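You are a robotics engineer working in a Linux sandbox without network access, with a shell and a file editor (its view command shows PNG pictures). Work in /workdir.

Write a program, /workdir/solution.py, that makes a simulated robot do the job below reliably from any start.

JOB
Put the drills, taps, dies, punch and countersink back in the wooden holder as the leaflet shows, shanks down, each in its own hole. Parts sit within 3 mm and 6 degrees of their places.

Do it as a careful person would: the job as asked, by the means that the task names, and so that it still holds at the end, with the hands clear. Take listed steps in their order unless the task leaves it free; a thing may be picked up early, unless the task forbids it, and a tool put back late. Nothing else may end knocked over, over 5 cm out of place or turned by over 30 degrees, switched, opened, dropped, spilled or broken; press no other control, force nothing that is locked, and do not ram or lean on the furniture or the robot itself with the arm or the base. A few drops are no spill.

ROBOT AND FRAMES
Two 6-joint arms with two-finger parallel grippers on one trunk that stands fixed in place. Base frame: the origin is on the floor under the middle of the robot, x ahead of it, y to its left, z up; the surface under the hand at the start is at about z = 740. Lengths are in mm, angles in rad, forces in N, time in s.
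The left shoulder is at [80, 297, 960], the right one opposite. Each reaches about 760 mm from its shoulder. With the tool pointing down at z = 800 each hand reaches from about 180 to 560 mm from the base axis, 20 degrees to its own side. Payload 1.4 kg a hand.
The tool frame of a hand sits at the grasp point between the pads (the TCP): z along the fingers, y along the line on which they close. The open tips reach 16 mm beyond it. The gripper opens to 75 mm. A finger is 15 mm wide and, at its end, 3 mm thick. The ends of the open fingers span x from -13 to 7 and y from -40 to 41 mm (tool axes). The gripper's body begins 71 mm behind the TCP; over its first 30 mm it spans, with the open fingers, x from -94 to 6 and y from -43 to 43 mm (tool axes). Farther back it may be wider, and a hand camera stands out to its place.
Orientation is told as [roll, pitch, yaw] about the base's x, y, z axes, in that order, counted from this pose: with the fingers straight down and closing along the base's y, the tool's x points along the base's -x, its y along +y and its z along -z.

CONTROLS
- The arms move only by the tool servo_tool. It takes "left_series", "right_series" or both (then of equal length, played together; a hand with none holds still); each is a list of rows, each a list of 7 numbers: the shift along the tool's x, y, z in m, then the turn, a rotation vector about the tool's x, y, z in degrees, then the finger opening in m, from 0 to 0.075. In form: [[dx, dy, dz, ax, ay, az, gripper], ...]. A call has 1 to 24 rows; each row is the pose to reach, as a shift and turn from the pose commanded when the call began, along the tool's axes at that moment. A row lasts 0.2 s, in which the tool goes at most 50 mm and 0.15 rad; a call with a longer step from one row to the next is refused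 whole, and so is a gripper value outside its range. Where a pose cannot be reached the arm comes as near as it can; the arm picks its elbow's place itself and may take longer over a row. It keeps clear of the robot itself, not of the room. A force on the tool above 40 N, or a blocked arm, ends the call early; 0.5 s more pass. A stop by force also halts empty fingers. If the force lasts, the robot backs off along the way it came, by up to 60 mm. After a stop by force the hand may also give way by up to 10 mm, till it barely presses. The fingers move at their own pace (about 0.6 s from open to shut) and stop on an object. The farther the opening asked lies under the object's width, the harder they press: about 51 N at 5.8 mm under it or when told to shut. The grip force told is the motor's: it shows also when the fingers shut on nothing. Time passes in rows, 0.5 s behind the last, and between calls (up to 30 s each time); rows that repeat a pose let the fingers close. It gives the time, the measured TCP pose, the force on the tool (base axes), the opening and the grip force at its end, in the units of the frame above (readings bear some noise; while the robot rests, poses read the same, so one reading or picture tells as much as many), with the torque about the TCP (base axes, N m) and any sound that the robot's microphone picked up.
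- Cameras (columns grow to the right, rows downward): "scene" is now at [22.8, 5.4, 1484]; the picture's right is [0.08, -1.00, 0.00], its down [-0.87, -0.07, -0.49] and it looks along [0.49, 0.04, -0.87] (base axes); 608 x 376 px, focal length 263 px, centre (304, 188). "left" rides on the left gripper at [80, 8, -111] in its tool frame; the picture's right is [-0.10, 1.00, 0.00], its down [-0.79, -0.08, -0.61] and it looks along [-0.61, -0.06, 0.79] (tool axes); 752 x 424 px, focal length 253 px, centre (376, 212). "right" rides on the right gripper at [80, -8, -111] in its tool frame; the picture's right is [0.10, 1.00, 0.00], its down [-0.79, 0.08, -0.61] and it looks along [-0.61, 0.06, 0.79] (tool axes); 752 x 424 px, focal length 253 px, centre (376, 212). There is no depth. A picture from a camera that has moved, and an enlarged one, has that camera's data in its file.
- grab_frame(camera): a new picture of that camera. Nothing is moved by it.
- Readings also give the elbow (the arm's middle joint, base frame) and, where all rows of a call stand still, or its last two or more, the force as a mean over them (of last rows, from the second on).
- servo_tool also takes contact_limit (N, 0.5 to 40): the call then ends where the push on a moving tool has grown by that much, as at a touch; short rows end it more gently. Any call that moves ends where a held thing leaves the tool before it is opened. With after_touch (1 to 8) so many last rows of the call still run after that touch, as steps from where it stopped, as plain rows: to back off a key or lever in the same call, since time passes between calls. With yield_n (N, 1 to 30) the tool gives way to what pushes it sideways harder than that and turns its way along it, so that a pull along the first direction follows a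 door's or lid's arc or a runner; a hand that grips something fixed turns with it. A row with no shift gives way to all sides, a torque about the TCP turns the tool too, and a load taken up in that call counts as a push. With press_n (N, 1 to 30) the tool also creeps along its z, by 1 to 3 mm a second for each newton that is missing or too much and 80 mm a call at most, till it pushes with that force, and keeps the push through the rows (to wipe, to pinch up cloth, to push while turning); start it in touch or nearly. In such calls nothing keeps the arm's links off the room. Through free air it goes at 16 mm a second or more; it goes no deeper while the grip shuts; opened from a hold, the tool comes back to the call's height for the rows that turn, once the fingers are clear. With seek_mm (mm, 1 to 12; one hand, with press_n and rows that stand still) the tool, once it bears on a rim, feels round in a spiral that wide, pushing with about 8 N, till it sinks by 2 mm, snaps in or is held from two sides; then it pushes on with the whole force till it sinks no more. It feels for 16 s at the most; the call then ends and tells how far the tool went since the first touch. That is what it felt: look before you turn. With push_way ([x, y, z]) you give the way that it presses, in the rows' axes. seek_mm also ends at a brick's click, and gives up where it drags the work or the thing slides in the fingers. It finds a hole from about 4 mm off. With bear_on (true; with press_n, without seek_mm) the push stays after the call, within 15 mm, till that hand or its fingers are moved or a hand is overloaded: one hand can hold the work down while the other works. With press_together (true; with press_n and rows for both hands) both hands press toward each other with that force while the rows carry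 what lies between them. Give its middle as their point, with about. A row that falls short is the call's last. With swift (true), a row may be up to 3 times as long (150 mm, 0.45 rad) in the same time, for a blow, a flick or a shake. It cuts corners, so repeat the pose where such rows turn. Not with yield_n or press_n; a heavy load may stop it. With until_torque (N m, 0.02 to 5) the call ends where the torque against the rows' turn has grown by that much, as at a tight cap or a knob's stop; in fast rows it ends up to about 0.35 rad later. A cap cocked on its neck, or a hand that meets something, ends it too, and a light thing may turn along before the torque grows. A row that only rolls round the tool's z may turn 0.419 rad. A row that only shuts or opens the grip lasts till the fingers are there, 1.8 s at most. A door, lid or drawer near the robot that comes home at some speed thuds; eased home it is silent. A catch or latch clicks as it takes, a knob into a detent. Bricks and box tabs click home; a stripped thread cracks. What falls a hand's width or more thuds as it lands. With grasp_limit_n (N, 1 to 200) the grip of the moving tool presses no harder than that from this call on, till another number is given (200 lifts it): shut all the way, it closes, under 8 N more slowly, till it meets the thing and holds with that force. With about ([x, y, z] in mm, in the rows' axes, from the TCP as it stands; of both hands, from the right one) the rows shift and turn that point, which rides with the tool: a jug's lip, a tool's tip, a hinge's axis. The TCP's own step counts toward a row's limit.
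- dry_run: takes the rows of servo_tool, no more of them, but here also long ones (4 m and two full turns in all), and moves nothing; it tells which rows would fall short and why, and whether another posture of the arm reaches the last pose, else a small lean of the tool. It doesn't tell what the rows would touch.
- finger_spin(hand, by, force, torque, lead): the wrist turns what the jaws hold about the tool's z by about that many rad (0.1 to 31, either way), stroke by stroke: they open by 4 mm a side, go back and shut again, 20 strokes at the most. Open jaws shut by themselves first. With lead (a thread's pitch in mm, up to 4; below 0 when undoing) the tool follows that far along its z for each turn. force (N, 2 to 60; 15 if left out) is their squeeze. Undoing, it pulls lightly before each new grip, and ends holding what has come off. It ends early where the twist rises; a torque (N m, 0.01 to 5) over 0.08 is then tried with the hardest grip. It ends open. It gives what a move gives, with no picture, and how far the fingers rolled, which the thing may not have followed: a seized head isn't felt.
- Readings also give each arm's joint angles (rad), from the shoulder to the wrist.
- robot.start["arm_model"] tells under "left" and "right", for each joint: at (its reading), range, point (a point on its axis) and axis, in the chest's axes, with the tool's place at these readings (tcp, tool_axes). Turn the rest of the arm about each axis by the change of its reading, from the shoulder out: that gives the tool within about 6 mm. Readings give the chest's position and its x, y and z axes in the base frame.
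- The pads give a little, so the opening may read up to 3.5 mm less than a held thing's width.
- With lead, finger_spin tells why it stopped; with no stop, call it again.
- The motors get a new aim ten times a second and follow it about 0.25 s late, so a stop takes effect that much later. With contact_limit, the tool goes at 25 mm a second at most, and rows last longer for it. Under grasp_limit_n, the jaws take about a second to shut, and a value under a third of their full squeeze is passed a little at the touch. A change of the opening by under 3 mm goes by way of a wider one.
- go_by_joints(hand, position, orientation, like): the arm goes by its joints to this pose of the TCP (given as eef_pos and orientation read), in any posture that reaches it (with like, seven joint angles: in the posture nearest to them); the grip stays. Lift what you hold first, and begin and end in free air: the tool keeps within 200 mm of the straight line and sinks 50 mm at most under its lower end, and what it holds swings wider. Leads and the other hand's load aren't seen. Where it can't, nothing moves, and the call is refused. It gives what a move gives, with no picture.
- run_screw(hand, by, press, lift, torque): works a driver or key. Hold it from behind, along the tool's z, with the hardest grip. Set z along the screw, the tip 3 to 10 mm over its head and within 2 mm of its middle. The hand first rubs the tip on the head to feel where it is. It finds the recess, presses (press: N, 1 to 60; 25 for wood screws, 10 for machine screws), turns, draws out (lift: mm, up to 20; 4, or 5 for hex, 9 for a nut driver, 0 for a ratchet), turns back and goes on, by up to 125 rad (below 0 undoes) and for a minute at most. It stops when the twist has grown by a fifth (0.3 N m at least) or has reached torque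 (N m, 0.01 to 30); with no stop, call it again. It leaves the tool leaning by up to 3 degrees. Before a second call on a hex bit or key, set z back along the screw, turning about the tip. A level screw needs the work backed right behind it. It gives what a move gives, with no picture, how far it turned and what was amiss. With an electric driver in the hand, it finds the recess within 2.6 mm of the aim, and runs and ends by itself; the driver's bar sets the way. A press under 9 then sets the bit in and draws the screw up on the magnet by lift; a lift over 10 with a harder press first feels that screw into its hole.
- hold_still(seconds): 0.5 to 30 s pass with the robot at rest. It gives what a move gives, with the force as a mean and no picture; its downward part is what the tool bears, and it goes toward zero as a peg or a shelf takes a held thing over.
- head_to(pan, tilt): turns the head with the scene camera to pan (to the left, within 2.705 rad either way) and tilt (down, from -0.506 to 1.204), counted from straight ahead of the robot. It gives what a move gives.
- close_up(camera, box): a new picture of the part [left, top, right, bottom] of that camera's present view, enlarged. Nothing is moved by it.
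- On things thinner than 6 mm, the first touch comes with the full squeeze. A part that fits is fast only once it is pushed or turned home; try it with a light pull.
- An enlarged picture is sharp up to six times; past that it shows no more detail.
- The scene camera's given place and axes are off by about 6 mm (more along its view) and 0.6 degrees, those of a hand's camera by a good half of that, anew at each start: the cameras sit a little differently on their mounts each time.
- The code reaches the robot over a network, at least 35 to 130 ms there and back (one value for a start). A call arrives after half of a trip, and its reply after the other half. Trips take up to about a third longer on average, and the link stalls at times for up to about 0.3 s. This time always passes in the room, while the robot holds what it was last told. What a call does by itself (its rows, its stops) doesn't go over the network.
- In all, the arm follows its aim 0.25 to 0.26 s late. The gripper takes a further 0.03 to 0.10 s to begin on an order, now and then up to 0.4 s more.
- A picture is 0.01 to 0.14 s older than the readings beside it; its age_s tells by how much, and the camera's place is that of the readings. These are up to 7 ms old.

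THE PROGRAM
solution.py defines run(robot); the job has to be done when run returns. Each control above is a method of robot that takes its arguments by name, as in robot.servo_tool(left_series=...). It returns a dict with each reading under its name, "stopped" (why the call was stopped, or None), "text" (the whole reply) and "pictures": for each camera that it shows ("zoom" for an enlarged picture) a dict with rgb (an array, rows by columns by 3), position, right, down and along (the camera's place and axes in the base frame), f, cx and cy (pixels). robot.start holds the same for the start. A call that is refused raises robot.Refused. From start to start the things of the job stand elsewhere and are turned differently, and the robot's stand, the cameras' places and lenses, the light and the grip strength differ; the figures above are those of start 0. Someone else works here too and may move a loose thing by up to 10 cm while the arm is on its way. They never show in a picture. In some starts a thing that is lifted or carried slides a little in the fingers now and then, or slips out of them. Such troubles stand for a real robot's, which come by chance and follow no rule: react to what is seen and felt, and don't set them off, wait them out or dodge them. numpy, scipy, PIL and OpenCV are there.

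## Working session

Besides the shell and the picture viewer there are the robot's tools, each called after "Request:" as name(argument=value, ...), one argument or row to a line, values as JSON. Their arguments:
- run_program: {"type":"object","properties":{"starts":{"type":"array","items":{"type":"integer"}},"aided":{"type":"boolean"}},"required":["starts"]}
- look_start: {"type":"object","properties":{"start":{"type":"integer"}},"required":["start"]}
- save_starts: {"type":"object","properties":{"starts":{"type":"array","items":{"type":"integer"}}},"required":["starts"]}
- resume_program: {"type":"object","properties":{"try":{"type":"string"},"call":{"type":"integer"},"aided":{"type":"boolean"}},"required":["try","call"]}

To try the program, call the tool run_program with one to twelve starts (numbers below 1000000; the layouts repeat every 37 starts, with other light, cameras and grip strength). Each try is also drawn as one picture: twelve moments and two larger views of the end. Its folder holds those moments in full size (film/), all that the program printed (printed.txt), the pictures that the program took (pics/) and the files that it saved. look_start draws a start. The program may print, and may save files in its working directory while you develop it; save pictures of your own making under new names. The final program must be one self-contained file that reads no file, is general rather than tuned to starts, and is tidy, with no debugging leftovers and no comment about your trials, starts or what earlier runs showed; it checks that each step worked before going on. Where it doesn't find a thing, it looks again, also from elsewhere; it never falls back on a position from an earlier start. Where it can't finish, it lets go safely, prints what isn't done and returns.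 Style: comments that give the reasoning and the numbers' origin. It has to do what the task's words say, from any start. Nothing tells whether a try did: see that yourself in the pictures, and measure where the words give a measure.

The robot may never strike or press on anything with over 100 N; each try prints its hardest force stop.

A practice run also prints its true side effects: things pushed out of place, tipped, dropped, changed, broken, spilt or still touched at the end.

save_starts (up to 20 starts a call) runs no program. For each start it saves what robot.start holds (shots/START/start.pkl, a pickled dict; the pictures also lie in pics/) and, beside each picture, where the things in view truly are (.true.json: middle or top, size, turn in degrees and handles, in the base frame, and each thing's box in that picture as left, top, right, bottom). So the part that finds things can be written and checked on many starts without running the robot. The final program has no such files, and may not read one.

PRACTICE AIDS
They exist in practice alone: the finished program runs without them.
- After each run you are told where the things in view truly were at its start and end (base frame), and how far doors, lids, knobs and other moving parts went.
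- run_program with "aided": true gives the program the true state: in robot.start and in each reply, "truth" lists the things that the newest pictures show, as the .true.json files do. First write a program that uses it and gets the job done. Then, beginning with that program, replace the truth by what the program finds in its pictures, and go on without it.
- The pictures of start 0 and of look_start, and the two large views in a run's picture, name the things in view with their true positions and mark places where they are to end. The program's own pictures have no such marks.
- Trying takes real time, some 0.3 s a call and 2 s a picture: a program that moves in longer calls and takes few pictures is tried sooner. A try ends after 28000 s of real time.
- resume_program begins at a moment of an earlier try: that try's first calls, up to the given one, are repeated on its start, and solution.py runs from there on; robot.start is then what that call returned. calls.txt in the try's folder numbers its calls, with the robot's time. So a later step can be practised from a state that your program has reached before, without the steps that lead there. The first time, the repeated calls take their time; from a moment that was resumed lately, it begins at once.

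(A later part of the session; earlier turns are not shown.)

```bash
cd /workdir/dev/src; cat 05_trace.py 10_geometry.py 20_edges.py 30_things.py
```

```text
TRACE = []


def trace(*items):
    import numpy

    def show(item):
        if isinstance(item, (list, tuple)):
            return "[" + " ".join(show(i) for i in item) + "]"
        if isinstance(item, numpy.ndarray):
            return show(item.tolist())
        return f"{item:.2f}".rstrip("0").rstrip(".") if isinstance(item, (float, numpy.floating)) else str(item)
    TRACE.append(" ".join(show(i) for i in items))


from functools import lru_cache

import cv2
import numpy as np
from scipy.linalg import block_diag
from scipy.spatial import ConvexHull
from scipy.spatial.distance import cdist
from scipy.spatial.transform import Rotation

UP = np.array([0.0, 0.0, 1.0])
TOOL_DOWN = np.diag([-1.0, 1.0, -1.0])      # the tool's axes at orientation zero


# ---------------------------------------------------------------------------------------
# Poses (4 x 4 matrices, lengths in mm) and convex solids
# ---------------------------------------------------------------------------------------

def frame(axes=None, origin=(0, 0, 0)):
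    pose = np.eye(4)
    if axes is not None:
        pose[:3, :3] = axes
    pose[:3, 3] = origin
    return pose


def turn(vector):
    return cv2.Rodrigues(np.asarray(vector, float))[0]


def turn_vector(axes):
    return Rotation.from_matrix(axes).as_rotvec()


def inverse(pose):
    return frame(pose[:3, :3].T, -pose[:3, :3].T @ pose[:3, 3])


def carry(pose, points):
    return np.asarray(points, float) @ pose[:3, :3].T + pose[:3, 3]


def flat_frame(x, y, z, yaw=0.0):
    return frame(turn([0, 0, yaw]), (x, y, z))


def flat_frames(spots, yaws):
    """flat_frame() for rows of (x, y, z) and their yaws."""
    poses = np.tile(np.eye(4), (len(spots), 1, 1))
    poses[:, 0, 0] = poses[:, 1, 1] = np.cos(yaws)
    poses[:, 1, 0], poses[:, 0, 1] = np.sin(yaws), -np.sin(yaws)
    poses[:, :3, 3] = spots
    return poses


def bearing(vectors):
    return np.arctan2(vectors[..., 1], vectors[..., 0])


def nudged(pose, step):
    """The pose shifted by step[:3] and turned about its origin by step[3:] (base axes)."""
    return frame(turn(step[3:]) @ pose[:3, :3], pose[:3, 3] + step[:3])


def offset(pose, target):
    """The step that nudged() needs to take pose to target."""
    return np.r_[target[:3, 3] - pose[:3, 3], turn_vector(target[:3, :3] @ pose[:3, :3].T)]


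def shifted(pose, shift):
    return frame(pose[:3, :3], pose[:3, 3] + shift)


def hand_axes(heading, lean):
    """Tool axes with level jaws: the fingers lean by `lean` degrees from straight down
    toward `heading` (degrees from the base's x); the camera trails behind them."""
    return turn([0, 0, np.radians(heading)]) @ turn([0, -np.radians(lean), 0]) @ TOOL_DOWN


def unit(vectors):
    return vectors / np.maximum(np.linalg.norm(vectors, axis=-1, keepdims=True), 1e-9)


def norm(vector):
    return float(np.linalg.norm(vector))


def lattice(*axes):
    """All combinations of the axes' values, as rows."""
    return np.stack(np.meshgrid(*axes, indexing="ij"), -1).reshape(-1, len(axes)).astype(float)


def steps(half, step):
    """Values from -half to half, zero among them."""
    count = int(half / step + 1e-6)
    return step * np.arange(-count, count + 1)


class Solid:
    """The convex hull of some corners, kept as its faces' planes."""

    def __init__(self, corners):
        self.corners = np.reshape(corners, (-1, 3))
        planes = np.unique(ConvexHull(self.corners).equations.round(4), axis=0)
        self.normals, self.levels = planes[:, :3], planes[:, 3]
        self.low, self.high = self.corners.min(axis=0), self.corners.max(axis=0)

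    def clearance(self, points, enough):
        """The points' least distance from it (a little too small at its edges), up to `enough`."""
        near = points[np.all((points > self.low - enough) & (points < self.high + enough), axis=1)]
        return (near @ self.normals.T + self.levels).max(axis=1).min(initial=enough)

    def hides(self, eye, points, margin=1.0):
        """Whether the lines of sight to the points pass through it, widened by margin."""
        outside = self.normals @ eye + self.levels - margin
        rate = (points - eye) @ self.normals.T
        crossing = -outside / np.where(np.abs(rate) < 1e-9, 1e-9, rate)
        enters = np.where(rate < 0, crossing, 0).max(axis=1)
        return enters < np.where(rate >= 0, crossing, 1).min(axis=1).clip(max=1)


# ---------------------------------------------------------------------------------------
# Pictures, and matching known edges to them
# ---------------------------------------------------------------------------------------

LIGHT, BLUE, WARM = 0, 1, 2     # channels: brightness, blue (paper on wood), red less blue
ANY = (LIGHT, 0)                # an edge that may show as any change of colour


class View:
    """A picture with its lens. `camera` is the camera's pose, as told until it is fitted."""

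    def __init__(self, picture):
        self.rgb = picture["rgb"].astype(np.float32)
        self.size = np.array(self.rgb.shape[1::-1])
        self.f = picture["f"]
        self.centre = np.array([picture["cx"], picture["cy"]]) - 0.5    # in array indices
        axes = np.array([picture["right"], picture["down"], picture["along"]]).T
        self.camera = frame(Rotation.from_matrix(axes).as_matrix(), picture["position"])
        smooth = cv2.GaussianBlur(self.rgb, (0, 0), 0.7)
        self.channels = np.dstack([smooth.mean(axis=2), smooth[..., 2],
                                   smooth[..., 0] - smooth[..., 2]])
        self.covered = np.zeros(self.rgb.shape[:2], np.uint8)

    @property
    def eye(self):
        return self.camera[:3, 3]

    def project(self, points, camera=None):
        """Pixels of the points; those behind the lens are sent far outside the picture."""
        camera = self.camera if camera is None else camera
        local = (points - camera[:3, 3]) @ camera[:3, :3]
        pixels = self.centre + self.f * local[..., :2] / np.maximum(local[..., 2:], 1.0)
        return np.where(local[..., 2:] > 15, pixels, -1e4)

    def shows(self, pixels, margin=2):
        return np.all((pixels >= margin) & (pixels < self.size - 1 - margin), axis=-1)

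    def cover(self, corners):
        """Mark what a convex body hides, so that scan() leaves it out."""
        outline = self.project(corners)
        outline = outline[outline[:, 0] > -1e4].round().astype(np.int32)
        if len(outline) > 2:
            cv2.fillConvexPoly(self.covered, cv2.convexHull(outline), 1)

    def sample(self, pixels):
        if not len(pixels):
            return np.zeros(pixels.shape[:-1] + (3,))
        return cv2.remap(self.channels, pixels.astype(np.float32), None, cv2.INTER_LINEAR,
                         borderMode=cv2.BORDER_REPLICATE)


class Edges:
    """Points on a thing's edges, each with the edge's direction, the way to its inner side,
    the channel that shows it, whether that rises (1) or falls (-1) toward the inside or may
    do either (0), and a weight."""

    def __init__(self, rows=()):
        self.rows = np.vstack([np.zeros((0, 12)), *rows])
        self.points, self.along, self.inward = np.split(self.rows[:, :9], 3, axis=1)
        self.channel = self.rows[:, 9].astype(int)
        self.rise, self.weight = self.rows[:, 10], self.rows[:, 11]

    def __len__(self):
        return len(self.rows)

    def only(self, keep):
        return Edges([self.rows[keep]])

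    def thinned(self, count):
        """About `count` points of equal weight that stand for all."""
        total = np.cumsum(self.weight)
        picks = np.searchsorted(total, (np.arange(count) + 0.5) / count * total[-1])
        return self.only(np.unique(picks))

    def placed(self, pose):
        axes = pose[:3, :3].T
        return Edges([np.c_[carry(pose, self.points), self.along @ axes, self.inward @ axes,
                            self.rows[:, 9:]]])


def edge_rows(points, along, inward, sense, weight):
    same = np.ones((len(points), 1))
    return np.c_[points, same * along, same * inward, same * [*sense, weight]]


def line_edge(start, end, inward, sense, spacing=2.5, weight=1.0):
    start, end = np.asarray(start, float), np.asarray(end, float)
    count = max(2, int(norm(end - start) / spacing))
    share = (np.arange(count)[:, None] + 1.0) / (count + 1)      # corners are left out
    return edge_rows(start + share * (end - start), unit(end - start), inward, sense, weight)


def circle_edge(centre, radius, sense, count, weight=1.0):
    angle = (np.arange(count) + 0.5) * 2 * np.pi / count
    out = np.c_[np.cos(angle), np.sin(angle), np.zeros(count)]
    return edge_rows(centre + radius * out, np.cross(UP, out), -out, sense, weight)


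def contrast(edges, inner, outer):
    """How well pairs of colours (edge points by samples by channels) suit the edges: as it
    is, and relative to the brightness, so that light and shade count alike."""
    change = inner - outer
    named = np.take_along_axis(change, edges.channel[:, None, None], 2)[..., 0]
    rise = edges.rise[:, None]
    change = np.where(rise == 0, np.hypot(change[..., LIGHT], change[..., WARM]), named * rise)
    return change, change / ((inner + outer)[..., LIGHT] / 2 + 20)


def scan(view, edges, poses, width):
    """Score many poses of a thing, from about 0 to 1, by the colours `width` mm to both sides
    of its edges. That finds it from up to `width` off, as a start for fit_edges()."""
    covered = cv2.dilate(view.covered, np.ones((5, 5), np.uint8))
    colours = np.where(covered[..., None], np.nan, view.channels)
    colours = np.pad(colours, ((1, 1), (1, 1), (0, 0)), constant_values=np.nan)
    lens = np.array([[view.f, 0, view.centre[0] + 1.5], [0, view.f, view.centre[1] + 1.5], [0, 0, 1]])
    lens = lens @ inverse(view.camera)[:3]
    sides = [np.c_[edges.points + s * width * edges.inward, np.ones(len(edges))] for s in (1, -1)]
    scores = []
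    for batch in np.array_split(poses, 1 + len(poses) * len(edges) // 200000):
        matrices = (lens @ batch).transpose(1, 2, 0).astype(np.float32)
        pair = []
        for points in sides:
            across, down, depth = points.astype(np.float32) @ matrices
            depth = np.maximum(depth, 1e-3)
            pair.append(colours[np.clip(down / depth, 0, view.size[1] + 1).astype(int),
                                np.clip(across / depth, 0, view.size[0] + 1).astype(int)])
        # Grain and stains give contrasts of some 0.03; a true edge's is mostly over 0.2.
        fits = np.clip(contrast(edges, *pair)[1] / 0.2, -1, 1) - 0.15 * (edges.rise == 0)[:, None]
        scores.append(np.nan_to_num(fits).mean(axis=0))
    return np.concatenate(scores)


def find_edges(view, edges, camera, reach):
    """Search `reach` pixels to both sides of each edge point. Gives the pixels found, the
    edges' normals there, how far off they lay, and weights that are zero where nothing shows."""
    pixels = view.project(edges.points, camera)
    along = view.project(edges.points + 0.1 * edges.along, camera) - pixels
    inward = view.project(edges.points + 0.1 * edges.inward, camera) - pixels
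    normals = unit(along[:, ::-1] * [1, -1])
    normals *= np.where(np.sum(normals * inward, 1) < 0, -1, 1)[:, None]
    way = steps(reach + 0.5, 0.5)
    spots = pixels[:, None] + way[None, :, None] * normals[:, None]
    slope, relative = contrast(edges, *(view.sample(spots + s * normals[:, None]) for s in (1.1, -1.1)))
    peak = (slope[:, 1:-1] >= slope[:, :-2]) & (slope[:, 1:-1] > slope[:, 2:])
    favour = np.exp(-0.5 * (way[1:-1] / reach) ** 2)
    best = np.argmax(np.where(peak, relative[:, 1:-1] * favour, -1), axis=1)
    index = np.arange(len(best))
    before, top, after = (slope[index, best + k] for k in range(3))
    fine = 0.25 * (before - after) / np.minimum(before - 2 * top + after, -1e-6)
    off = way[best + 1] + np.clip(fine, -0.25, 0.25)
    found = pixels + off[:, None] * normals
    # Grain and wood figure give slopes up to about 0.035; true edges 0.1 and more.
    weights = np.clip((relative[index, best + 1] - 0.035) / 0.1, 0, 1) * peak[index, best] * view.shows(found)
    return found, normals, off, weights * edges.weight


def fit_edges(sightings, place, start, prior, first, guess=None):
    """Fit parameters so that the edges of each (view, edges) meet the picture's. place(parameters)
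    gives the camera's pose in the frame of each; prior is the inverse covariance round `start`.
    The search begins `first` pixels of a plain picture wide, from the cameras `guess` if given.
    Gives the parameters, their covariance, and for each sighting the share of edges met."""
    views, models = zip(*sightings)
    owner = np.concatenate([np.full(len(edges), index) for index, edges in enumerate(models)])
    # Blur makes bright things look a pixel or so too wide: each sighting may swell or shrink.
    count, swell = len(start), np.eye(len(models))[owner]
    start, prior = np.r_[start, np.zeros(len(models))], block_diag(prior, np.eye(len(models)))
    values = start
    for reaches in np.geomspace([first * v.f / 253 for v in views], [1.7 + v.f / 1000 for v in views], 4):
        cameras, guess, reach = guess or place(values[:count]), None, reaches[owner]
        hits = map(find_edges, views, models, cameras, reaches)
        found, normals, off, weights = (np.concatenate(column) for column in zip(*hits))

        def misses(trial):
            pixels = map(View.project, views, [edges.points for edges in models], place(trial[:count]))
            return np.sum((np.vstack(list(pixels)) - found) * normals, axis=1) + swell @ trial[count:]

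        miss = misses(values)
        slopes = np.array([misses(values + 1e-5 * e) - miss for e in np.eye(len(values))]).T / 1e-5
        for _ in range(4):
            robust = weights / (1 + (off / (0.35 * reach)) ** 2) ** 2
            # Neighbouring points err alike, so each counts as good to one pixel only.
            information = prior + slopes.T @ (robust[:, None] * slopes)
            step = -np.linalg.solve(information, slopes.T @ (robust * miss) + prior @ (values - start))
            values = values + step
            off = miss = miss + slopes @ step
    wanted = np.concatenate([edges.weight for edges in models])
    met = np.minimum(2 * weights, wanted) * (np.abs(miss) < 0.5 * reach)
    return values[:count], np.linalg.inv(information)[:count, :count], met @ swell / (wanted @ swell)


# ---------------------------------------------------------------------------------------
# The things of the job, measured in enlarged pictures. Heights count from the bench.
# ---------------------------------------------------------------------------------------

BENCH_Z = 740.0

# The holder's frame: origin under the M8 tap's hole, x toward the leaflet, y to the left.
COLUMNS = (0.0, -46.0, -98.0, -156.0, -210.0)
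DRILL_ROW, TAP_ROW, DIE_ROW = 42.0, 0.0, -48.0
UPPER_TIER, LOWER_TIER = 31.0, 19.0
HOLDER_LEFT, HOLDER_RIGHT = 25.8, -233.9
HOLDER_FRONT, HOLDER_STEP, HOLDER_BACK = -86.0, -20.0, 61.7
CHAMFER = 1.1                               # at the mouth of every hole and pocket
BORE_PLAY, POCKET_PLAY = 0.72, 1.47         # on the diameter
BORE_FLOOR, POCKET_FLOOR = 8.0, 14.0
LABELS = (                                  # x, y, height, size along x, size along y
    *((25.3, y, UPPER_TIER, 9.3, 20.1) for y in COLUMNS[:4]),
    *((-78.2, y, LOWER_TIER, 12.2, 30.1) for y in COLUMNS[:4]),
    (25.3, COLUMNS[4], UPPER_TIER, 9.3, 32.2), (-12.8, COLUMNS[4], UPPER_TIER, 9.3, 22.2))

# The wash rack's frame: origin under its middle, x along it. Each of its holes is bored for
# one shank, so a part's hole belongs to the rack's shape.
RACK_LENGTH, RACK_WIDTH = 216.0, 80.0
RACK_TOP, RACK_FLOOR, RACK_PLAY = 25.0, 5.0, 1.6

# The leaflet's frame: origin in the middle of its lower edge. It leans back by 15 degrees.
LEAFLET_WIDTH, LEAFLET_HEIGHT, LEAFLET_LEAN, LEAFLET_DEPTH = 420.0, 295.0, 79.0, 121.0

# A finger's sections in the tool's axes: z, how far it reaches toward -x, its thickness.
FINGER = ((16, -6, 3), (0, -23, 7), (-25, -49, 12), (-48, -80, 21), (-55, -98, 24), (-68, -98, 24))
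FINGER_BACK = 6.5                           # the straight edge that faces the camera


def block(x, y, z):
    """The 2 x 2 x 2 corners of a box (or one layer of them)."""
    return np.array([[[(a, b, c) for b in y] for a in x] for c in z], float)


def gripper_blocks(gap):
    """The gripper as convex blocks: ten of the fingers, then the body, its two motors, the
    camera and its stalk."""
    blocks = [np.concatenate([block((reach, FINGER_BACK), (s * gap / 2, s * (gap / 2 + thick)), (z,))
                              for z, reach, thick in FINGER[i:i + 2]])
              for i in range(len(FINGER) - 1) for s in (-1, 1)]
    camera = [[[(x, y, z) for y in (-24, 24)] for x, z in pair]
              for pair in (((86, -111), (100, -129)), ((69, -124), (82, -142)))]
    return blocks + [block((-100, 6), (-43, 43), (-62, -92)), block((-77, -17), (-30, 30), (-92, -200)),
                     block((-130, -77), (-30, 30), (-130, -190)), np.array(camera, float),
                     block((-17, 70), (-14, 14), (-118, -134))]


@lru_cache(maxsize=None)
def gripper_solids(gap):
    return [Solid(corners) for corners in gripper_blocks(gap)]


@lru_cache(maxsize=None)
def gripper_skin(gap):
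    """Points on the gripper's surface, closest at the fingers' ends."""
    points = []
    for index, corners in enumerate(gripper_blocks(gap)):
        spacing = 5 if index < 4 else 12
        inner = True
        for axis in range(3):
            low, high = np.split(corners, 2, axis)
            count = 2 + int(np.linalg.norm(high - low, axis=-1).max() / spacing)
            share = np.linspace(0, 1, count).reshape([-1 if a == axis else 1 for a in range(4)])
            corners = low + share * (high - low)
            inner = inner & (share > 0) & (share < 1)
        points.append(corners[~inner[..., 0]])
    return np.vstack(points)


def finger_edges(gap):
    """The ends of the open fingers as their own camera sees them, in the tool's frame."""
    rows = []
    for s in (-1, 1):
        inner, out, dark = s * (gap / 2 + 0.1), np.array([0, s, 0]), (LIGHT, -1)
        rows += [line_edge((6, inner, 16), (6, inner + 2.6 * s, 16), (0, 0, -1), dark, 0.4),
                 line_edge((6, inner + 2.7 * s, 16), (6, inner + 5.5 * s, 0), -out, dark, 1),
                 line_edge((6, inner, 16.4), (-4.5, inner, 16.4), out, dark, 1),
                 line_edge((-6.5, inner, 15), (-15.5, inner, 5), out, dark, 1)]
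    return Edges(rows)


def top_rim(left, right, front, back, height, eye, against, sides="fblr", spacing=6.0):
    """The rim of a block's top. Where it hides the side under it, it stands against the
    background in the sense `against`; elsewhere the top is the brighter face."""
    rows = []
    for side, start, end, inward in (("f", (front, left), (front, right), (1, 0, 0)),
                                     ("b", (back, left), (back, right), (-1, 0, 0)),
                                     ("l", (front, left), (back, left), (0, -1, 0)),
                                     ("r", (front, right), (back, right), (0, 1, 0))):
        if side in sides:
            hidden = (eye[:2] - start) @ inward[:2] > 0
            rows.append(line_edge((*start, height), (*end, height), inward,
                                  against if hidden else (LIGHT, 1), spacing))
    return rows


def doubt(level, height=0.01, tilt=1e-4, yaw=1e-4):
    """The covariance of a step for nudged(), from standard deviations in mm and rad."""
    return np.diag([level, level, height, tilt, tilt, yaw]) ** 2


class Thing:
    """Something with a pose (None while unknown), that pose's covariance, convex solids, and
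    edges(eye), which gives what shows from an eye in its own frame."""
    pose = None
    spread = None
    solids = ()

    def marks(self, eye):
        """The edges by which scan() tells it from other things."""
        return self.edges(eye)


class Surroundings(Thing):
    """What lies round the holder, in its frame: the bench, the walls to the left and behind, the
    door's lever, and on the right, past the yellow line, the neighbour's parts and leaflet."""
    solids = [Solid(block(*box)) for box in (
        ((-400, 400), (-900, 600), (-100, 0)), ((-700, 400), (410, 600), (0, 800)),
        ((230, 400), (-900, 600), (0, 800)), ((-450, -270), (360, 600), (240, 320)),
        ((-220, 400), (-900, -485), (0, 42)), ((70, 400), (-900, -500), (0, 300)))]


class Leaflet(Thing):
    solids = [Solid([(x, y, z) for y in (-LEAFLET_WIDTH / 2, LEAFLET_WIDTH / 2)
                     for x, z in ((0, 0), (LEAFLET_LEAN, LEAFLET_HEIGHT), (LEAFLET_DEPTH, 0))])]
    votes = 0.0     # for each pose that it may have, summed over the pictures

    def edges(self, eye):
        """Its face's rim: brighter than the wall, and warmer than the bench."""
        top, half = np.array([LEAFLET_LEAN, 0, LEAFLET_HEIGHT]), np.array([0, LEAFLET_WIDTH / 2, 0])
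        rows = [line_edge(-half, half, unit(top), (WARM, 1), 12),
                line_edge(top - half, top + half, -unit(top), (LIGHT, 1), 12)]
        rows += [line_edge(s * half + 0.2 * top, s * half + top, (0, -s, 0), (LIGHT, 1), 6) for s in (-1, 1)]
        return Edges(rows)


class Holder(Thing):
    def __init__(self, parts):
        self.parts = parts
        width = (HOLDER_RIGHT, HOLDER_LEFT)
        self.solids = [Solid(block((HOLDER_STEP, HOLDER_BACK), width, (0, UPPER_TIER))),
                       Solid(block((HOLDER_FRONT, HOLDER_STEP), width, (0, LOWER_TIER)))]

    def edges(self, eye):
        rows = []
        for x, y, z, deep, wide in LABELS:
            for s in (-1, 1):
                rows += [line_edge((x + s * deep / 2, y - wide / 2, z), (x + s * deep / 2, y + wide / 2, z),
                                   (-s, 0, 0), (BLUE, 1)),
                         line_edge((x - deep / 2, y + s * wide / 2, z), (x + deep / 2, y + s * wide / 2, z),
                                   (0, -s, 0), (BLUE, 1))]
        for part in self.parts:
            if part.place != "seat":
                play, count = (POCKET_PLAY, 24) if part.kind == "die" else (BORE_PLAY, 16)
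                rows.append(circle_edge(part.seat - CHAMFER * UP, part.shank + play / 2, (LIGHT, -1), count))
        sides = (HOLDER_LEFT, HOLDER_RIGHT)
        rows += top_rim(*sides, HOLDER_STEP, HOLDER_BACK, UPPER_TIER, eye, (WARM, 1))
        rows += top_rim(*sides, HOLDER_FRONT, HOLDER_STEP, LOWER_TIER, eye, (WARM, 1), "flr")
        return Edges(rows)

    @staticmethod
    def outline():
        """For a first, coarse search: wood inside its rim and none outside, from any side."""
        above = np.array([-30.0, -100.0, 500.0])
        return Edges(top_rim(HOLDER_LEFT, HOLDER_RIGHT, HOLDER_FRONT, HOLDER_BACK, LOWER_TIER, above,
                             (WARM, 1), spacing=18))


class Rack(Thing):
    def __init__(self, parts):
        self.parts = [part for part in parts if part.slot is not None]
        self.solids = [Solid(block(np.array([-0.5, 0.5]) * RACK_LENGTH, np.array([-0.5, 0.5]) * RACK_WIDTH,
                                   (0, RACK_TOP)))]

    def edges(self, eye):
        rows = top_rim(RACK_WIDTH / 2, -RACK_WIDTH / 2, -RACK_LENGTH / 2, RACK_LENGTH / 2, RACK_TOP,
                       eye, ANY, spacing=4.0)
        for part in self.parts:
            mouth = part.slot + (RACK_TOP - RACK_FLOOR) * UP
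            rim = circle_edge(mouth, part.shank + RACK_PLAY / 2, (LIGHT, -1), 12)
            rows.append(rim[(rim[:, :3] - mouth) @ (eye - mouth) > 0] if part.place == "rack" else rim)
        return Edges(rows)

    def marks(self, eye):
        """Its top is warmer in colour than the bench, and its holes are dark."""
        above = np.array([0.0, 0.0, 500.0])
        rows = top_rim(RACK_WIDTH / 2, -RACK_WIDTH / 2, -RACK_LENGTH / 2, RACK_LENGTH / 2, RACK_TOP,
                       above, (WARM, 1), spacing=16)
        rows += [circle_edge(part.slot + (RACK_TOP - RACK_FLOOR) * UP, 5.0, (LIGHT, -1), 4)
                 for part in self.parts]
        return Edges(rows)


class Part(Thing):
    """A round part, in a frame with the origin in the middle of its foot and z along it.
    outline lists (height, radius); up to the height `plain` it is a smooth cylinder. seat is
    the mouth of its hole in the holder's frame, slot its foot's place in the rack's."""

    def __init__(self, name, kind, outline, plain, row, column, slot=None):
        self.name, self.kind, self.plain = name, kind, plain
        self.outline = np.array(outline, float)
        self.length, self.radius = self.outline[-1, 0], self.outline[:, 1].max()
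        self.shank = self.outline[0, 1]
        self.seat = np.array([row, COLUMNS[column], LOWER_TIER if kind == "die" else UPPER_TIER])
        self.depth = self.seat[2] - (POCKET_FLOOR if kind == "die" else BORE_FLOOR)
        self.slot = None if slot is None else np.array([*slot, RACK_FLOOR])
        self.racked = kind not in ("die", "countersink")      # where it is at first
        self.place = None       # "rack", "bench", "hand", "seat", or None while not found
        self.solids = [Solid(self.rings(self.outline[i:i + 2, 0])) for i in range(len(outline) - 1)
                       if self.outline[i + 1, 0] - self.outline[i, 0] > 1]
        self.skin = self.rings(np.unique(np.r_[self.outline[:, 0], np.arange(0, self.length, 6)]))

    def radius_at(self, height):
        return np.interp(height, *self.outline.T)

    def rings(self, heights):
        angles = np.arange(12) * np.pi / 6
        return np.array([(self.radius_at(h) * np.cos(a), self.radius_at(h) * np.sin(a), h)
                         for h in heights for a in angles])

    def edges(self, eye):
        toward = unit(eye * [1, 1, 0])
        side = np.cross(UP, toward)
        sense = (LIGHT, -1) if self.kind == "drill" else ANY    # drills are nearly black
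        heights = np.unique(np.r_[self.outline[:, 0], self.plain])
        rows = []
        for low, high in zip(heights, heights[1:]):
            if high - low > 3:
                # Flutes and threads make a ragged edge, which counts for less.
                weight = 0.15 if high > self.plain and self.kind in ("drill", "tap") else 1.0
                rows += [line_edge(*(h * UP + s * self.radius_at(h) * side for h in (low, high)),
                                   -s * side, sense, 1.5, weight) for s in (-1, 1)]
        foot = circle_edge(np.zeros(3), self.shank, sense, 48 if self.kind == "die" else 24)
        # The foot's rim stands against the background where just one of its two faces shows.
        rows.append(foot[(foot[:, :3] @ toward > 0) != (eye[2] < 0)])
        if self.kind == "die":
            rows.append(circle_edge((self.length - 0.3) * UP, self.radius - 0.25, sense, 48))  # chamfered
        return Edges(rows)

    def marks(self, eye):
        """A die may be darker or brighter than the bench, but its cut-out is dark. The
        countersink is gold."""
        rows = self.edges(eye).thinned(36).rows
        if self.kind == "die":
            return Edges([rows, circle_edge(self.length * UP, 0.55 * self.radius, (LIGHT, -1), 12)])
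        if self.kind == "countersink":
            rows[:, 9:11] = WARM, 1
        return Edges([rows])

    def looks_right(self, view, pose):
        """Whether what has this part's outline at pose also has its cut-out, or its colour."""
        def colours(height, radii):
            points = np.vstack([circle_edge(height * UP, r * self.radius, ANY, 24)[:, :3] for r in radii])
            return view.sample(view.project(carry(pose, points))[None])[0]

        if self.kind == "die":
            face, middle = colours(self.length, (0.75, 0.85)), colours(self.length, (0.25, 0.35, 0.45, 0.55))
            trace("die", np.percentile(middle[:, LIGHT], 15) / np.median(face[:, LIGHT]))
            return np.percentile(middle[:, LIGHT], 15) < 0.75 * np.median(face[:, LIGHT])
        head = np.median(colours(self.plain + 6, (0.3, 0.6)), axis=0)
        trace("gold", head[WARM] / head[LIGHT])
        return self.kind != "countersink" or head[WARM] > 0.6 * head[LIGHT]


def make_parts():
    """The parts in the order of the leaflet's steps."""
    def drill(column, width, length, slot):
        outline = [(0, width / 2), (length - 0.3 * width, width / 2), (length, 0.5)]
        return Part(f"{width} mm drill", "drill", outline, 0.35 * length, DRILL_ROW, column, slot)

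    def tap(column, width, shank, neck, length, slot):
        outline = [(0, shank / 2), (neck, shank / 2), (neck + 0.1, width / 2), (length, width / 2)]
        return Part(f"M{width} tap", "tap", outline, neck, TAP_ROW, column, slot)

    def die(column, thread, width, height):
        outline = [(0, width / 2), (height, width / 2)]
        return Part(f"M{thread} die", "die", outline, height, DIE_ROW, column)

    return [drill(3, 14, 107, (-88, 21)), drill(2, 10.2, 89, (88, 21)),
            drill(1, 8.5, 79, (-44, -21)), drill(0, 6.8, 74, (44, -21)),
            Part("punch", "punch", [(0, 5), (63, 5), (89, 1)], 63, DRILL_ROW, 4, (0, 21)),
            tap(3, 16, 12, 44, 80, (0, -21)), tap(2, 12, 9, 45, 75, (88, -21)),
            tap(1, 10, 7, 45, 70, (44, 21)), tap(0, 8, 6, 34, 56, (-44, 21)),
            Part("countersink", "countersink", [(0, 5), (38, 5), (38.1, 10), (44, 10), (54, 1)],
                 38, TAP_ROW, 4, (-88, -21)),
            die(3, 16, 45, 18), die(2, 12, 38, 14), die(1, 10, 30, 11), die(0, 8, 25, 9)]
```

```bash
cd /workdir/dev/src; cat 40_arm.py 50_bench.py
```

```text
# ---------------------------------------------------------------------------------------
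# An arm: its kinematics, the error of its readings, and moves that allow for its friction
# ---------------------------------------------------------------------------------------

JOINTS = [0, 1, 3, 4, 5, 6]     # the third of the seven listed joints is a dummy
# How far each joint trails its aim when it has been moving (rad), from slow ramps up and down.
# The shoulder's share grows with its load, so it is given per 500 mm of reach.
TRAIL = np.array([0.0045, 0.018, 0.008, 0.006, 0.008, 0.009])
ROW_MM, ROW_RAD = 32.0, 0.10    # under the limits of a row, with room for the trail
# The readings are off by some degrees in the joints, and the holder's place, from which all
# else is counted, by a centimetre or two.
FIRST_SPREAD = np.diag([0.03, 0.02, 0.02, 0.04, 0.04, 0.03, 15, 15, 5]) ** 2
# What the arm keeps clear of, as dry_run tells it, in the chest's axes: a box and the shoulders.
TRUNK = [block((-300, 162), (-420, 420), (-500, -90)),
         *([(58 + 62 * np.cos(a), y + 62 * np.sin(a), z) for a in np.arange(12) * np.pi / 6 for z in (-200, 120)]
           for y in (-298, 298))]
LINK_BALLS, LINK_RADIUS = 14, 48.0
GRIPPER_BALLS = np.array([(10, 0, 30, 30), (0, 0, -10, 45), (-45, 0, -65, 70), (-47, 0, -130, 45),
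                          (-90, 0, -160, 55), (30, 0, -125, 20), (85, 0, -125, 30)], float)


class Arm:
    """The true pose is taken as that of the read joint angles plus six offsets, and a shift of
    the arm's base. These nine errors are a Kalman state which every picture corrects."""

    def __init__(self, robot, side):
        self.robot, self.side = robot, side
        start = robot.start
        model = start["arm_model"][side]
        chest = frame(np.array(start["chest axes"]).T, start["chest position"])
        self.home = np.array(model["at"])[JOINTS]
        self.limits = np.array(model["range"])[JOINTS]
        self.limits[2, 0] = 0.4         # a straighter elbow adds no reach and steers badly
        self.points = carry(chest, np.array(model["point"])[JOINTS])
        self.axes = unit(np.array(model["axis"])[JOINTS] @ chest[:3, :3].T)
        self.tool = chest @ frame(Rotation.from_matrix(np.array(model["tool_axes"]).T).as_matrix(),
                                  model["tcp"])
        self.base = self.points[0]
        self.trunk = [Solid(carry(chest, corners)) for corners in TRUNK]
        self.error, self.spread = np.zeros(9), FIRST_SPREAD.copy()
        self.angles = self.home.copy()
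        self.take(start)
        self.aim = self.angles.copy()   # joint angles of the commanded pose
        self.opening = self.gap
        self.mount = self.told_mount = inverse(self.told) @ View(start["pictures"][side]).camera
        self.mount_share = 0.0
        self.load = self.hold = None    # the part in the fingers, and its pose in the tool's frame

    def forward(self, angles):
        """The tool's pose, and each joint's axis and a point on it."""
        axes, origin = np.eye(3), np.zeros(3)
        ways, pivots = np.empty((6, 3)), np.empty((6, 3))
        for i, angle in enumerate(angles - self.home):
            ways[i], pivots[i] = axes @ self.axes[i], axes @ self.points[i] + origin
            axes = axes @ turn(self.axes[i] * angle)
            origin = pivots[i] - axes @ self.points[i]
        return frame(axes, origin) @ self.tool, ways, pivots

    def backward(self, pose, guess):
        """Joint angles for a pose by damped Newton steps, and whether they reach it."""
        angles, scale = np.array(guess, float), np.array([1, 1, 1, 250, 250, 250])
        for _ in range(20):
            now, ways, pivots = self.forward(angles)
            miss = np.r_[pose[:3, 3] - now[:3, 3],
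                         cv2.Rodrigues(pose[:3, :3] @ now[:3, :3].T)[0][:, 0]] * scale
            if norm(miss) < 0.02:
                return angles, True
            slopes = np.vstack([np.cross(ways, now[:3, 3] - pivots).T, ways.T]) * scale[:, None]
            step = np.linalg.solve(slopes.T @ slopes + 4 * np.eye(6), slopes.T @ miss)
            angles += step * min(1, 0.5 / np.abs(step).max())
            angles[2] = max(angles[2], 0.25)        # keeps the elbow up
        return angles, False

    def heading_to(self, point):
        """The direction from the arm's base to a point, in degrees."""
        return np.degrees(bearing(point - self.base))

    def angles_for(self, pose, guess=None):
        """The readings at which the tool truly is at pose, and the room left to the joints'
        ends (rad; negative if it cannot be reached)."""
        if guess is None:
            swing = np.radians(self.heading_to(pose[:3, 3]) - self.heading_to(self.tool[:3, 3]))
            guess = np.array([self.home[0] + self.axes[0, 2] * swing, 0.7, 1.2, 1.0, np.pi / 2, 0.0])
        angles, reached = self.backward(shifted(pose, -self.error[6:]), guess + self.error[:6])
        angles -= self.error[:6]
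        room = min((angles - self.limits[:, 0]).min(), (self.limits[:, 1] - angles).min())
        return angles, room if reached else -1.0

    def pose(self, error=None):
        """Where the tool truly is."""
        error = self.error if error is None else error
        return shifted(self.forward(self.angles + error[:6])[0], error[6:])

    def balls(self, angles):
        """Centres and radii of balls that hold the arm: its links first, then the gripper."""
        pose, _, pivots = self.forward(angles + self.error[:6])
        links = [np.linspace(pivots[i], pivots[i + 1], LINK_BALLS // 2) for i in (1, 2)]
        centres = np.vstack([*links, carry(pose, GRIPPER_BALLS[:, :3])]) + self.error[6:]
        return centres, np.r_[np.full(LINK_BALLS, LINK_RADIUS), GRIPPER_BALLS[:, 3]]

    def off_trunk(self, angles, opening, enough):
        """The gripper's distance from the trunk, which the robot judges by its readings."""
        skin = carry(self.forward(angles)[0], gripper_skin(round(opening)))
        return min(solid.clearance(skin, enough) for solid in self.trunk)

    def height_doubt(self):
        """The standard deviation of the tool's height."""
        pose, ways, pivots = self.forward(self.angles)
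        slopes = np.r_[np.cross(ways, pose[:3, 3] - pivots)[:, 2], UP]
        return np.sqrt(slopes @ self.spread @ slopes)

    def camera(self, error=None):
        return self.pose(error) @ self.mount

    def note(self, told, guess):
        """Note a reading of the pose, which tells the joint angles finer than they are read."""
        angles = self.backward(told, guess)[0]
        # The offsets drift with posture and load, and backlash shifts them at each reversal.
        moved = np.abs(angles - self.angles)
        drift = 0.003 * min(1.0, moved.max() / 0.01) + 0.01 * np.minimum(moved, 1.0)
        self.spread[:6, :6] += np.diag(drift ** 2)
        self.told, self.angles = told, angles

    def take(self, reply):
        side = self.side
        axes = Rotation.from_euler("xyz", reply[side + "_orientation"]).as_matrix() @ TOOL_DOWN
        self.note(frame(axes, reply[side + "_eef_pos"]), np.array(reply[side + "_joint angles"])[JOINTS])
        self.gap = reply[side + "_finger_gap"]
        self.force = np.array(reply[side + "_force"])
        self.stopped = reply["stopped"] or ("out of reach" in reply["text"] and "out of reach")

    def trail(self):
        reach = norm((self.told[:3, 3] - self.base)[:2])
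        return TRAIL * [1, np.clip(reach / 500, 0.5, 1.3), 1, 1, 1, 1]

    def play(self, aims, opening=None, **options):
        """Send joint aims as rows of servo_tool."""
        self.opening = self.opening if opening is None else opening
        begin = inverse(self.forward(self.aim)[0])
        moves = [begin @ self.forward(aim)[0] for aim in aims]
        rows = [[*(move[:3, 3] / 1000).tolist(), *np.degrees(turn_vector(move[:3, :3])).tolist(),
                 float(np.clip(self.opening, 0, 75)) / 1000] for move in moves]
        self.take(self.robot.servo_tool(**{self.side + "_series": rows}, **options))
        self.aim = aims[-1].copy()

    def move(self, *targets, opening=None, row_mm=ROW_MM, touching=False, **options):
        """Take the tool on straight lines through the true poses `targets`. Each joint is aimed
        ahead by its trail, in the direction in which it is going. False if it was stopped."""
        trail = self.trail()
        lead = np.clip(self.aim - self.angles, -trail, trail)
        angles, turning_point, aims = self.angles, self.angles.copy(), []
        going = np.zeros(6)
        for pose in poses_along([self.pose(), *targets], row_mm):
            angles = self.angles_for(pose, angles)[0]
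            change = angles - turning_point
            moves = np.abs(change) > 0.0015         # less than that is lost in stick and slip
            going = np.where(moves, np.sign(change), going)
            turning_point = np.where(moves, angles, turning_point)
            aims.append(angles + np.where(going != 0, going * trail, lead))
        for first in range(0, len(aims), 24):
            self.play(aims[first:first + 24], opening, **options)
            if self.stopped:
                self.aim = self.angles.copy()
                return False
        if not touching:
            # The commanded pose cannot be read. In free air a joint that has moved lies about
            # its trail behind it, which keeps the estimate from wandering.
            self.aim += 0.6 * np.abs(going) * (self.angles + going * trail - self.aim)
            self.aim = np.clip(self.aim, self.angles - 1.8 * trail, self.angles + 1.8 * trail)
        return True

    def grip(self, opening, rows=2, **options):
        self.play([self.aim] * rows, opening, **options)

    def picture(self, at=None, zoom=1):
        """A view from this hand's camera, enlarged round the point `at`, placed as well as known."""
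        if zoom == 1:
            view = View(self.robot.grab_frame(camera=self.side)["pictures"][self.side])
        else:
            whole = View(self.robot.start["pictures"][self.side])
            size = np.round(whole.size / zoom)
            corner = np.clip(np.round(whole.project(at, self.camera()) - size / 2), 0, whole.size - size)
            box = [int(value) for value in (*corner, *(corner + size))]
            view = View(self.robot.close_up(camera=self.side, box=box)["pictures"]["zoom"])
        self.note(view.camera @ inverse(self.told_mount), self.angles)      # it may have crept
        view.camera = self.camera()
        return view

    def find_fingers(self):
        """Correct the camera's place on the hand by where it shows the open fingers' ends,
        unless they have shown well before."""
        if self.mount_share > 0.75:
            return
        view = self.picture(carry(self.pose(), (0, 0, 16)), 4)
        told = self.told_mount
        view.camera, edges = told, finger_edges(self.gap)
        shifts = lattice(steps(11, 1), steps(11, 1), steps(18, 2)) @ told[:3, :3].T
        guess = shifts[np.argmax(scan(view, edges, flat_frames(shifts, 0), 1.0))]
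        shift, _, shares = fit_edges([(view, edges)], lambda shift: [shifted(told, -shift)], np.zeros(3),
                                     np.eye(3) / 5 ** 2, 2, [shifted(told, -guess)])
        trace("fingers", self.side, shift, shares)
        if shares[0] > max(0.5, self.mount_share):
            self.mount, self.mount_share = shifted(self.told_mount, -shift), shares[0]


def poses_along(corners, row_mm):
    """Poses on the straight lines from the first of the corners through the others."""
    poses = []
    for start, end in zip(corners, corners[1:]):
        step = offset(start, end)
        count = int(np.ceil(max(norm(step[:3]) / row_mm, norm(step[3:]) / ROW_RAD, 1)))
        poses += [nudged(start, step * i / count) for i in range(1, count + 1)]
    return poses


# ---------------------------------------------------------------------------------------
# The bench: where everything is, kept up to date from pictures
# ---------------------------------------------------------------------------------------

def peaks(poses, scores, count, apart):
    """The best poses, at least `apart` mm from each other, with their scores."""
    scores, found = scores.copy(), []
    for _ in range(count):
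        best = np.argmax(scores)
        found.append((scores[best], poses[best]))
        scores[np.linalg.norm(poses[:, :2, 3] - poses[best, :2, 3], axis=1) < apart] = -np.inf
    return found


def poses_round(pose, half, step, yaws=(0.0,), pivot=(0, 0, 0)):
    """Poses shifted on the level by up to `half` and turned by `yaws` (degrees) about pivot."""
    grid = lattice(steps(half, step), steps(half, step), [0], np.radians(yaws))
    return pose @ flat_frames(grid[:, :3] + pivot, grid[:, 3]) @ frame(None, -np.asarray(pivot))


def aim_camera(view, edges, width, turns, rolls=(0.0,), advances=(0.0,)):
    """Turn the view's camera, and shift it toward the edges (base frame), to where they suit."""
    toward = unit(edges.points.mean(axis=0) - view.eye)
    side = unit(np.cross(toward, view.camera[:3, 1]))
    grid = lattice(turns, turns, rolls, advances)
    moves = np.tile(np.eye(4), (len(grid), 1, 1))
    moves[:, :3, :3] = Rotation.from_rotvec(grid[:, :3] @ [side, np.cross(toward, side), toward]).as_matrix()
    moves[:, :3, 3] = view.eye - moves[:, :3, :3] @ view.eye + grid[:, 3:] * toward
    view.camera = inverse(moves[np.argmax(scan(view, edges, moves, width))]) @ view.camera


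class Bench:
    """The base frame is pinned to the holder, which is screwed down: once it is found, each
    picture of it corrects an arm, and the other things are placed from there."""

    def __init__(self, robot):
        self.robot = robot
        self.arms = [Arm(robot, "left"), Arm(robot, "right")]
        self.parts = make_parts()
        self.holder, self.rack = Holder(self.parts), Rack(self.parts)
        self.leaflet, self.surroundings = Leaflet(), Surroundings()

    def things(self):
        """All whose pose is known."""
        self.surroundings.pose = self.holder.pose
        for part in self.parts:
            if part.place == "rack":
                part.pose = self.rack.pose @ frame(None, part.slot)
        for arm in self.arms:
            if arm.load:
                arm.load.pose = arm.pose() @ arm.hold
        everything = (self.surroundings, self.leaflet, self.holder, self.rack, *self.parts)
        return [thing for thing in everything if thing.pose is not None]

    def seat_of(self, part):
        """The mouth of the part's hole."""
        return carry(self.holder.pose, part.seat)

    # --- what stands in the way ---

    def in_sight(self, eye, points, but=()):
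        """Which points no gripper and no thing hides from the eye, leaving out those named."""
        bodies = [(thing.pose, thing.solids, 0.5) for thing in self.things()[1:] if thing not in but]
        for arm in self.arms:
            if arm not in but:
                own = norm(arm.camera()[:3, 3] - eye) < 30      # a camera's housing is behind it
                bodies.append((arm.pose(), gripper_solids(round(arm.gap))[:11 if own else None], 1.5))
        free = np.ones(len(points), bool)
        for pose, solids, margin in bodies:
            back = inverse(pose)
            for solid in solids:
                free &= ~solid.hides(carry(back, eye), carry(back, points), margin)
        return free

    def visible(self, view, thing, pose=None):
        """The thing's edges that the view should show, in the thing's frame."""
        pose = thing.pose if pose is None else pose
        edges = thing.edges(carry(inverse(pose), view.eye))
        edges = edges.only(view.shows(view.project(carry(pose, edges.points))))
        return edges.only(self.in_sight(view.eye, carry(pose, edges.points), [thing]))

    # --- looking ---

    def look(self, arm, at=None, zoom=1):
        """Take a picture with the arm's camera and correct the arm by what it shows."""
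        view = arm.picture(at, zoom)
        view.anchors = self.orient(arm, view) or self.orient(arm, view, lost=True)
        return view

    def orient(self, arm, view, lost=False):
        """Fit the arm's error to the holder and the rack; gives those that were recognised.
        If the arm is lost, the search is wide and goes by the holder alone."""
        view.camera, spread = arm.camera(), arm.spread
        if lost:
            self.cover_grippers(view)
            rim = self.holder.outline().placed(self.holder.pose)
            if view.shows(view.project(rim.points)).mean() < 0.4:
                return []
            aim_camera(view, rim, 9, steps(0.16, 0.02), steps(0.09, 0.03))
            spread = spread + FIRST_SPREAD
        known = [self.holder] + [self.rack] * (self.rack.pose is not None and not lost)
        seen = [(thing, self.visible(view, thing)) for thing in known]
        seen = [(thing, edges) for thing, edges in seen if len(edges) >= 30]
        if not seen:
            view.camera = arm.camera()
            return []
        anchors, models = zip(*seen)
        both = Edges([edges.placed(thing.pose).rows for thing, edges in seen]).thinned(160)
        if lost:
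            aim_camera(view, both, 3.5, steps(0.03, 0.01), steps(0.03, 0.015), steps(30, 10))
        else:
            aim_camera(view, both, 2.5, steps(0.036, 0.006))

        def place(values):
            camera = arm.camera(values[:9])
            return [inverse(nudged(thing.pose, values[9:]) if thing is self.rack else thing.pose) @ camera
                    for thing in anchors]

        rack_spread = self.rack.spread if self.rack in anchors else doubt(0.01)
        values, spread, shares = fit_edges(
            [(view, edges) for edges in models], place, np.r_[arm.error, np.zeros(6)],
            np.linalg.inv(block_diag(spread, rack_spread)), 6 if lost else 4,
            [inverse(thing.pose) @ view.camera for thing in anchors])
        trace("orient", arm.side, lost, [len(m) for m in models], shares, offset(arm.pose(), arm.pose(values[:9])), values[9:11])
        anchors = [thing for thing, share in zip(anchors, shares) if share > 0.45]
        if anchors:
            arm.error, arm.spread = values[:9], spread[:9, :9]
        if self.rack in anchors:
            self.rack.pose = nudged(self.rack.pose, values[9:])
            self.rack.spread = spread[9:, 9:] + doubt(0.3, yaw=0.002)
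        view.camera = arm.camera()
        return anchors

    def cover_grippers(self, view):
        for arm in self.arms:
            own = norm(arm.camera()[:3, 3] - view.eye) < 30
            for corners in gripper_blocks(arm.gap)[:11 if own else None]:
                view.cover(carry(arm.pose(), corners.reshape(-1, 3)))

    def measure(self, views, thing, pose, spread, first=4, above=-1.0):
        """Fit a thing, thought to be at pose, to views whose cameras are known, leaving out what
        is lower on it than `above`. Gives its new pose and covariance, the share of its visible
        edges that were met (in the worst view), and the share of its edges that are visible."""
        sightings = [(view, self.visible(view, thing, pose)) for view in views]
        sightings = [(view, edges.only(edges.points[:, 2] > above)) for view, edges in sightings]
        sightings = [(view, edges) for view, edges in sightings if len(edges) >= 8]
        if not sightings:
            return pose, spread, 0.0, 0.0
        step, spread, shares = fit_edges(
            sightings, lambda step: [inverse(nudged(pose, step)) @ view.camera for view, _ in sightings],
            np.zeros(6), np.linalg.inv(spread), first)
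        self.shares = shares  # trace
        shown = max(edges.weight.sum() / thing.edges(carry(inverse(pose), view.eye)).weight.sum()
                    for view, edges in sightings)
        return nudged(pose, step), spread, min(shares), shown

    # --- finding ---

    def holder_candidates(self, view):
        """Likely poses of the holder with their scores: within the arms' reach, its front
        toward the robot."""
        grid = lattice(np.arange(250, 751, 8), np.arange(-150, 501, 8), [BENCH_Z], np.radians(steps(72, 4)))
        poses = flat_frames(grid[:, :3], grid[:, 3])
        middle = ((HOLDER_FRONT + HOLDER_BACK) / 2, (HOLDER_LEFT + HOLDER_RIGHT) / 2, 0)
        found = []
        for _, pose in peaks(poses, scan(view, self.holder.outline(), poses, 9), 5, 25):
            near = poses_round(pose, 24, 3, steps(8, 1), middle)
            edges = self.holder.edges(carry(inverse(pose), view.eye)).thinned(200)
            found += peaks(near, scan(view, edges, near, 3.5), 1, 0)
        return found

    def find_leaflet(self, view):
        """It stands behind the holder, about square to it. All views so far count; until they
        show it, it is taken to stand as near as it can."""
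        grid = lattice(np.arange(55, 160, 4), np.arange(-220, 20, 4), [0], np.radians(steps(10, 1)))
        poses = self.holder.pose @ flat_frames(grid[:, :3], grid[:, 3])
        self.leaflet.votes = self.leaflet.votes + scan(view, self.leaflet.edges(None), poses, 5)
        score, pose = peaks(poses, self.leaflet.votes, 1, 0)[0]
        trace("leaflet", score, carry(inverse(self.holder.pose), pose[:3, 3]))
        self.leaflet.pose = pose if score > 0.4 else self.holder.pose @ frame(None, (HOLDER_BACK, -100, 0))

    def find_rack(self, view):
        """Search the bench to the left of the holder, or round the rack's last place."""
        rack, last = self.rack, self.rack.pose
        if last is None:
            poses = poses_round(self.holder.pose @ frame(None, (-50, 190, 0)), 170, 5, steps(90, 3))
        else:
            poses = poses_round(last, 130, 5, steps(45, 3))
        found = []
        for _, rough in peaks(poses, scan(view, rack.marks(None), poses, 4), 4, 12):
            near = poses_round(rough, 6, 1.5, steps(3, 1))
            rough = near[np.argmax(scan(view, rack.marks(None), near, 2))]
            # Its outline looks alike from both ends; the parts in it tell them apart.
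            for flip in (0, np.pi)[:2 if last is None else 1]:
                rack.pose = rough @ flat_frame(0, 0, 0, flip)
                pose, spread, share, shown = self.measure([view], rack, rack.pose, doubt(4, yaw=0.03))
                rack.pose = pose
                standing = [self.measure([view], part, part.pose, doubt(0.7), first=2)[2:]
                            for part in self.things() if getattr(part, "place", None) == "rack"]
                found.append((share + sum(a * b for a, b in standing) / 9, share, shown, pose, spread))
        trace("rack", *[np.array(f[:3]) for f in found])
        _, share, shown, pose, spread = max(found, key=lambda entry: entry[0] * min(entry[2], 0.4))
        good = share > 0.55 and shown > 0.3
        rack.pose, rack.spread = (pose, spread + doubt(1, yaw=0.005)) if good else (last, rack.spread)
        return good

    def free_spots(self, step, margin, but=None):
        """A grid over our part of the bench, without what lies within `margin` of a thing."""
        spots = carry(self.holder.pose, lattice(np.arange(-222, 225, step), np.arange(-485, 400, step), [0]))
        for thing in self.things()[1:]:
            if thing is not but and getattr(thing, "place", "bench") == "bench":
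                local = carry(inverse(thing.pose), spots + 2 * UP)
                for solid in thing.solids:
                    free = (local @ solid.normals.T + solid.levels).max(axis=1) > margin
                    local, spots = local[free], spots[free]
        return spots

    def examine(self, arm, view, part, rough, half):
        """Fit a part that stands within `half` mm of a rough pose to an enlarged view. Gives
        the share of its edges that were met (zero if it is not this part), and its pose."""
        near = poses_round(frame(None, (*rough[:2, 3], BENCH_Z)), half, 1.0)
        guess = near[np.argmax(scan(view, part.marks(view.eye - rough[:3, 3]), near, 1.5))]
        pose, _, share, shown = self.measure([view], part, guess, doubt(3, arm.height_doubt() / 3), first=2)
        trace("examine", part.name, carry(inverse(self.holder.pose), pose[:3, 3]), np.array([share, shown]))
        return (share if share > 0.6 and shown > 0.5 and part.looks_right(view, pose) else 0.0), pose

    def find_standing(self, arm, view):
        """Look for missing dies and the countersink, and check each likely spot enlarged."""
        spots = self.free_spots(3, 4)
        spots = spots[view.shows(view.project(spots)) & (np.linalg.norm(spots - view.eye, axis=1) < 600)]
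        poses = flat_frames(spots, bearing(spots - view.eye))       # the eye lies toward their -x
        missing = [part for part in self.parts if not part.racked and part.place is None and len(spots)]
        likely = []
        for part in missing:
            likely += peaks(poses, scan(view, part.marks(np.array([-600.0, 0, 1000])), poses, 2.5), 5, 15)
        checked = []
        for score, rough in sorted(likely, key=lambda entry: -entry[0]):
            if missing and score > 0.3 and all(norm(rough[:3, 3] - spot) > 14 for spot in checked):
                trace("likely", score, carry(inverse(self.holder.pose), rough[:3, 3]))
                close = arm.picture(rough[:3, 3] + 15 * UP, 6)
                (share, pose), part = max(((self.examine(arm, close, part, rough, 14), part) for part in missing),
                                          key=lambda entry: entry[0][0])
                checked.append((pose if share else rough)[:3, 3])
                if share:
                    part.place, part.pose = "bench", pose
                    missing.remove(part)

    def take_stock(self, arm, view):
        """Look in a plain view for all that is missing."""
        self.cover_grippers(view)
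        self.find_leaflet(view)
        if self.rack.pose is None:
            pegs = [part for part in self.parts if part.racked and part.place is None]
            for part in pegs:
                part.place = "rack"
            if not self.find_rack(view):
                for part in pegs:
                    part.place = part.pose = None
        self.find_standing(arm, view)
```

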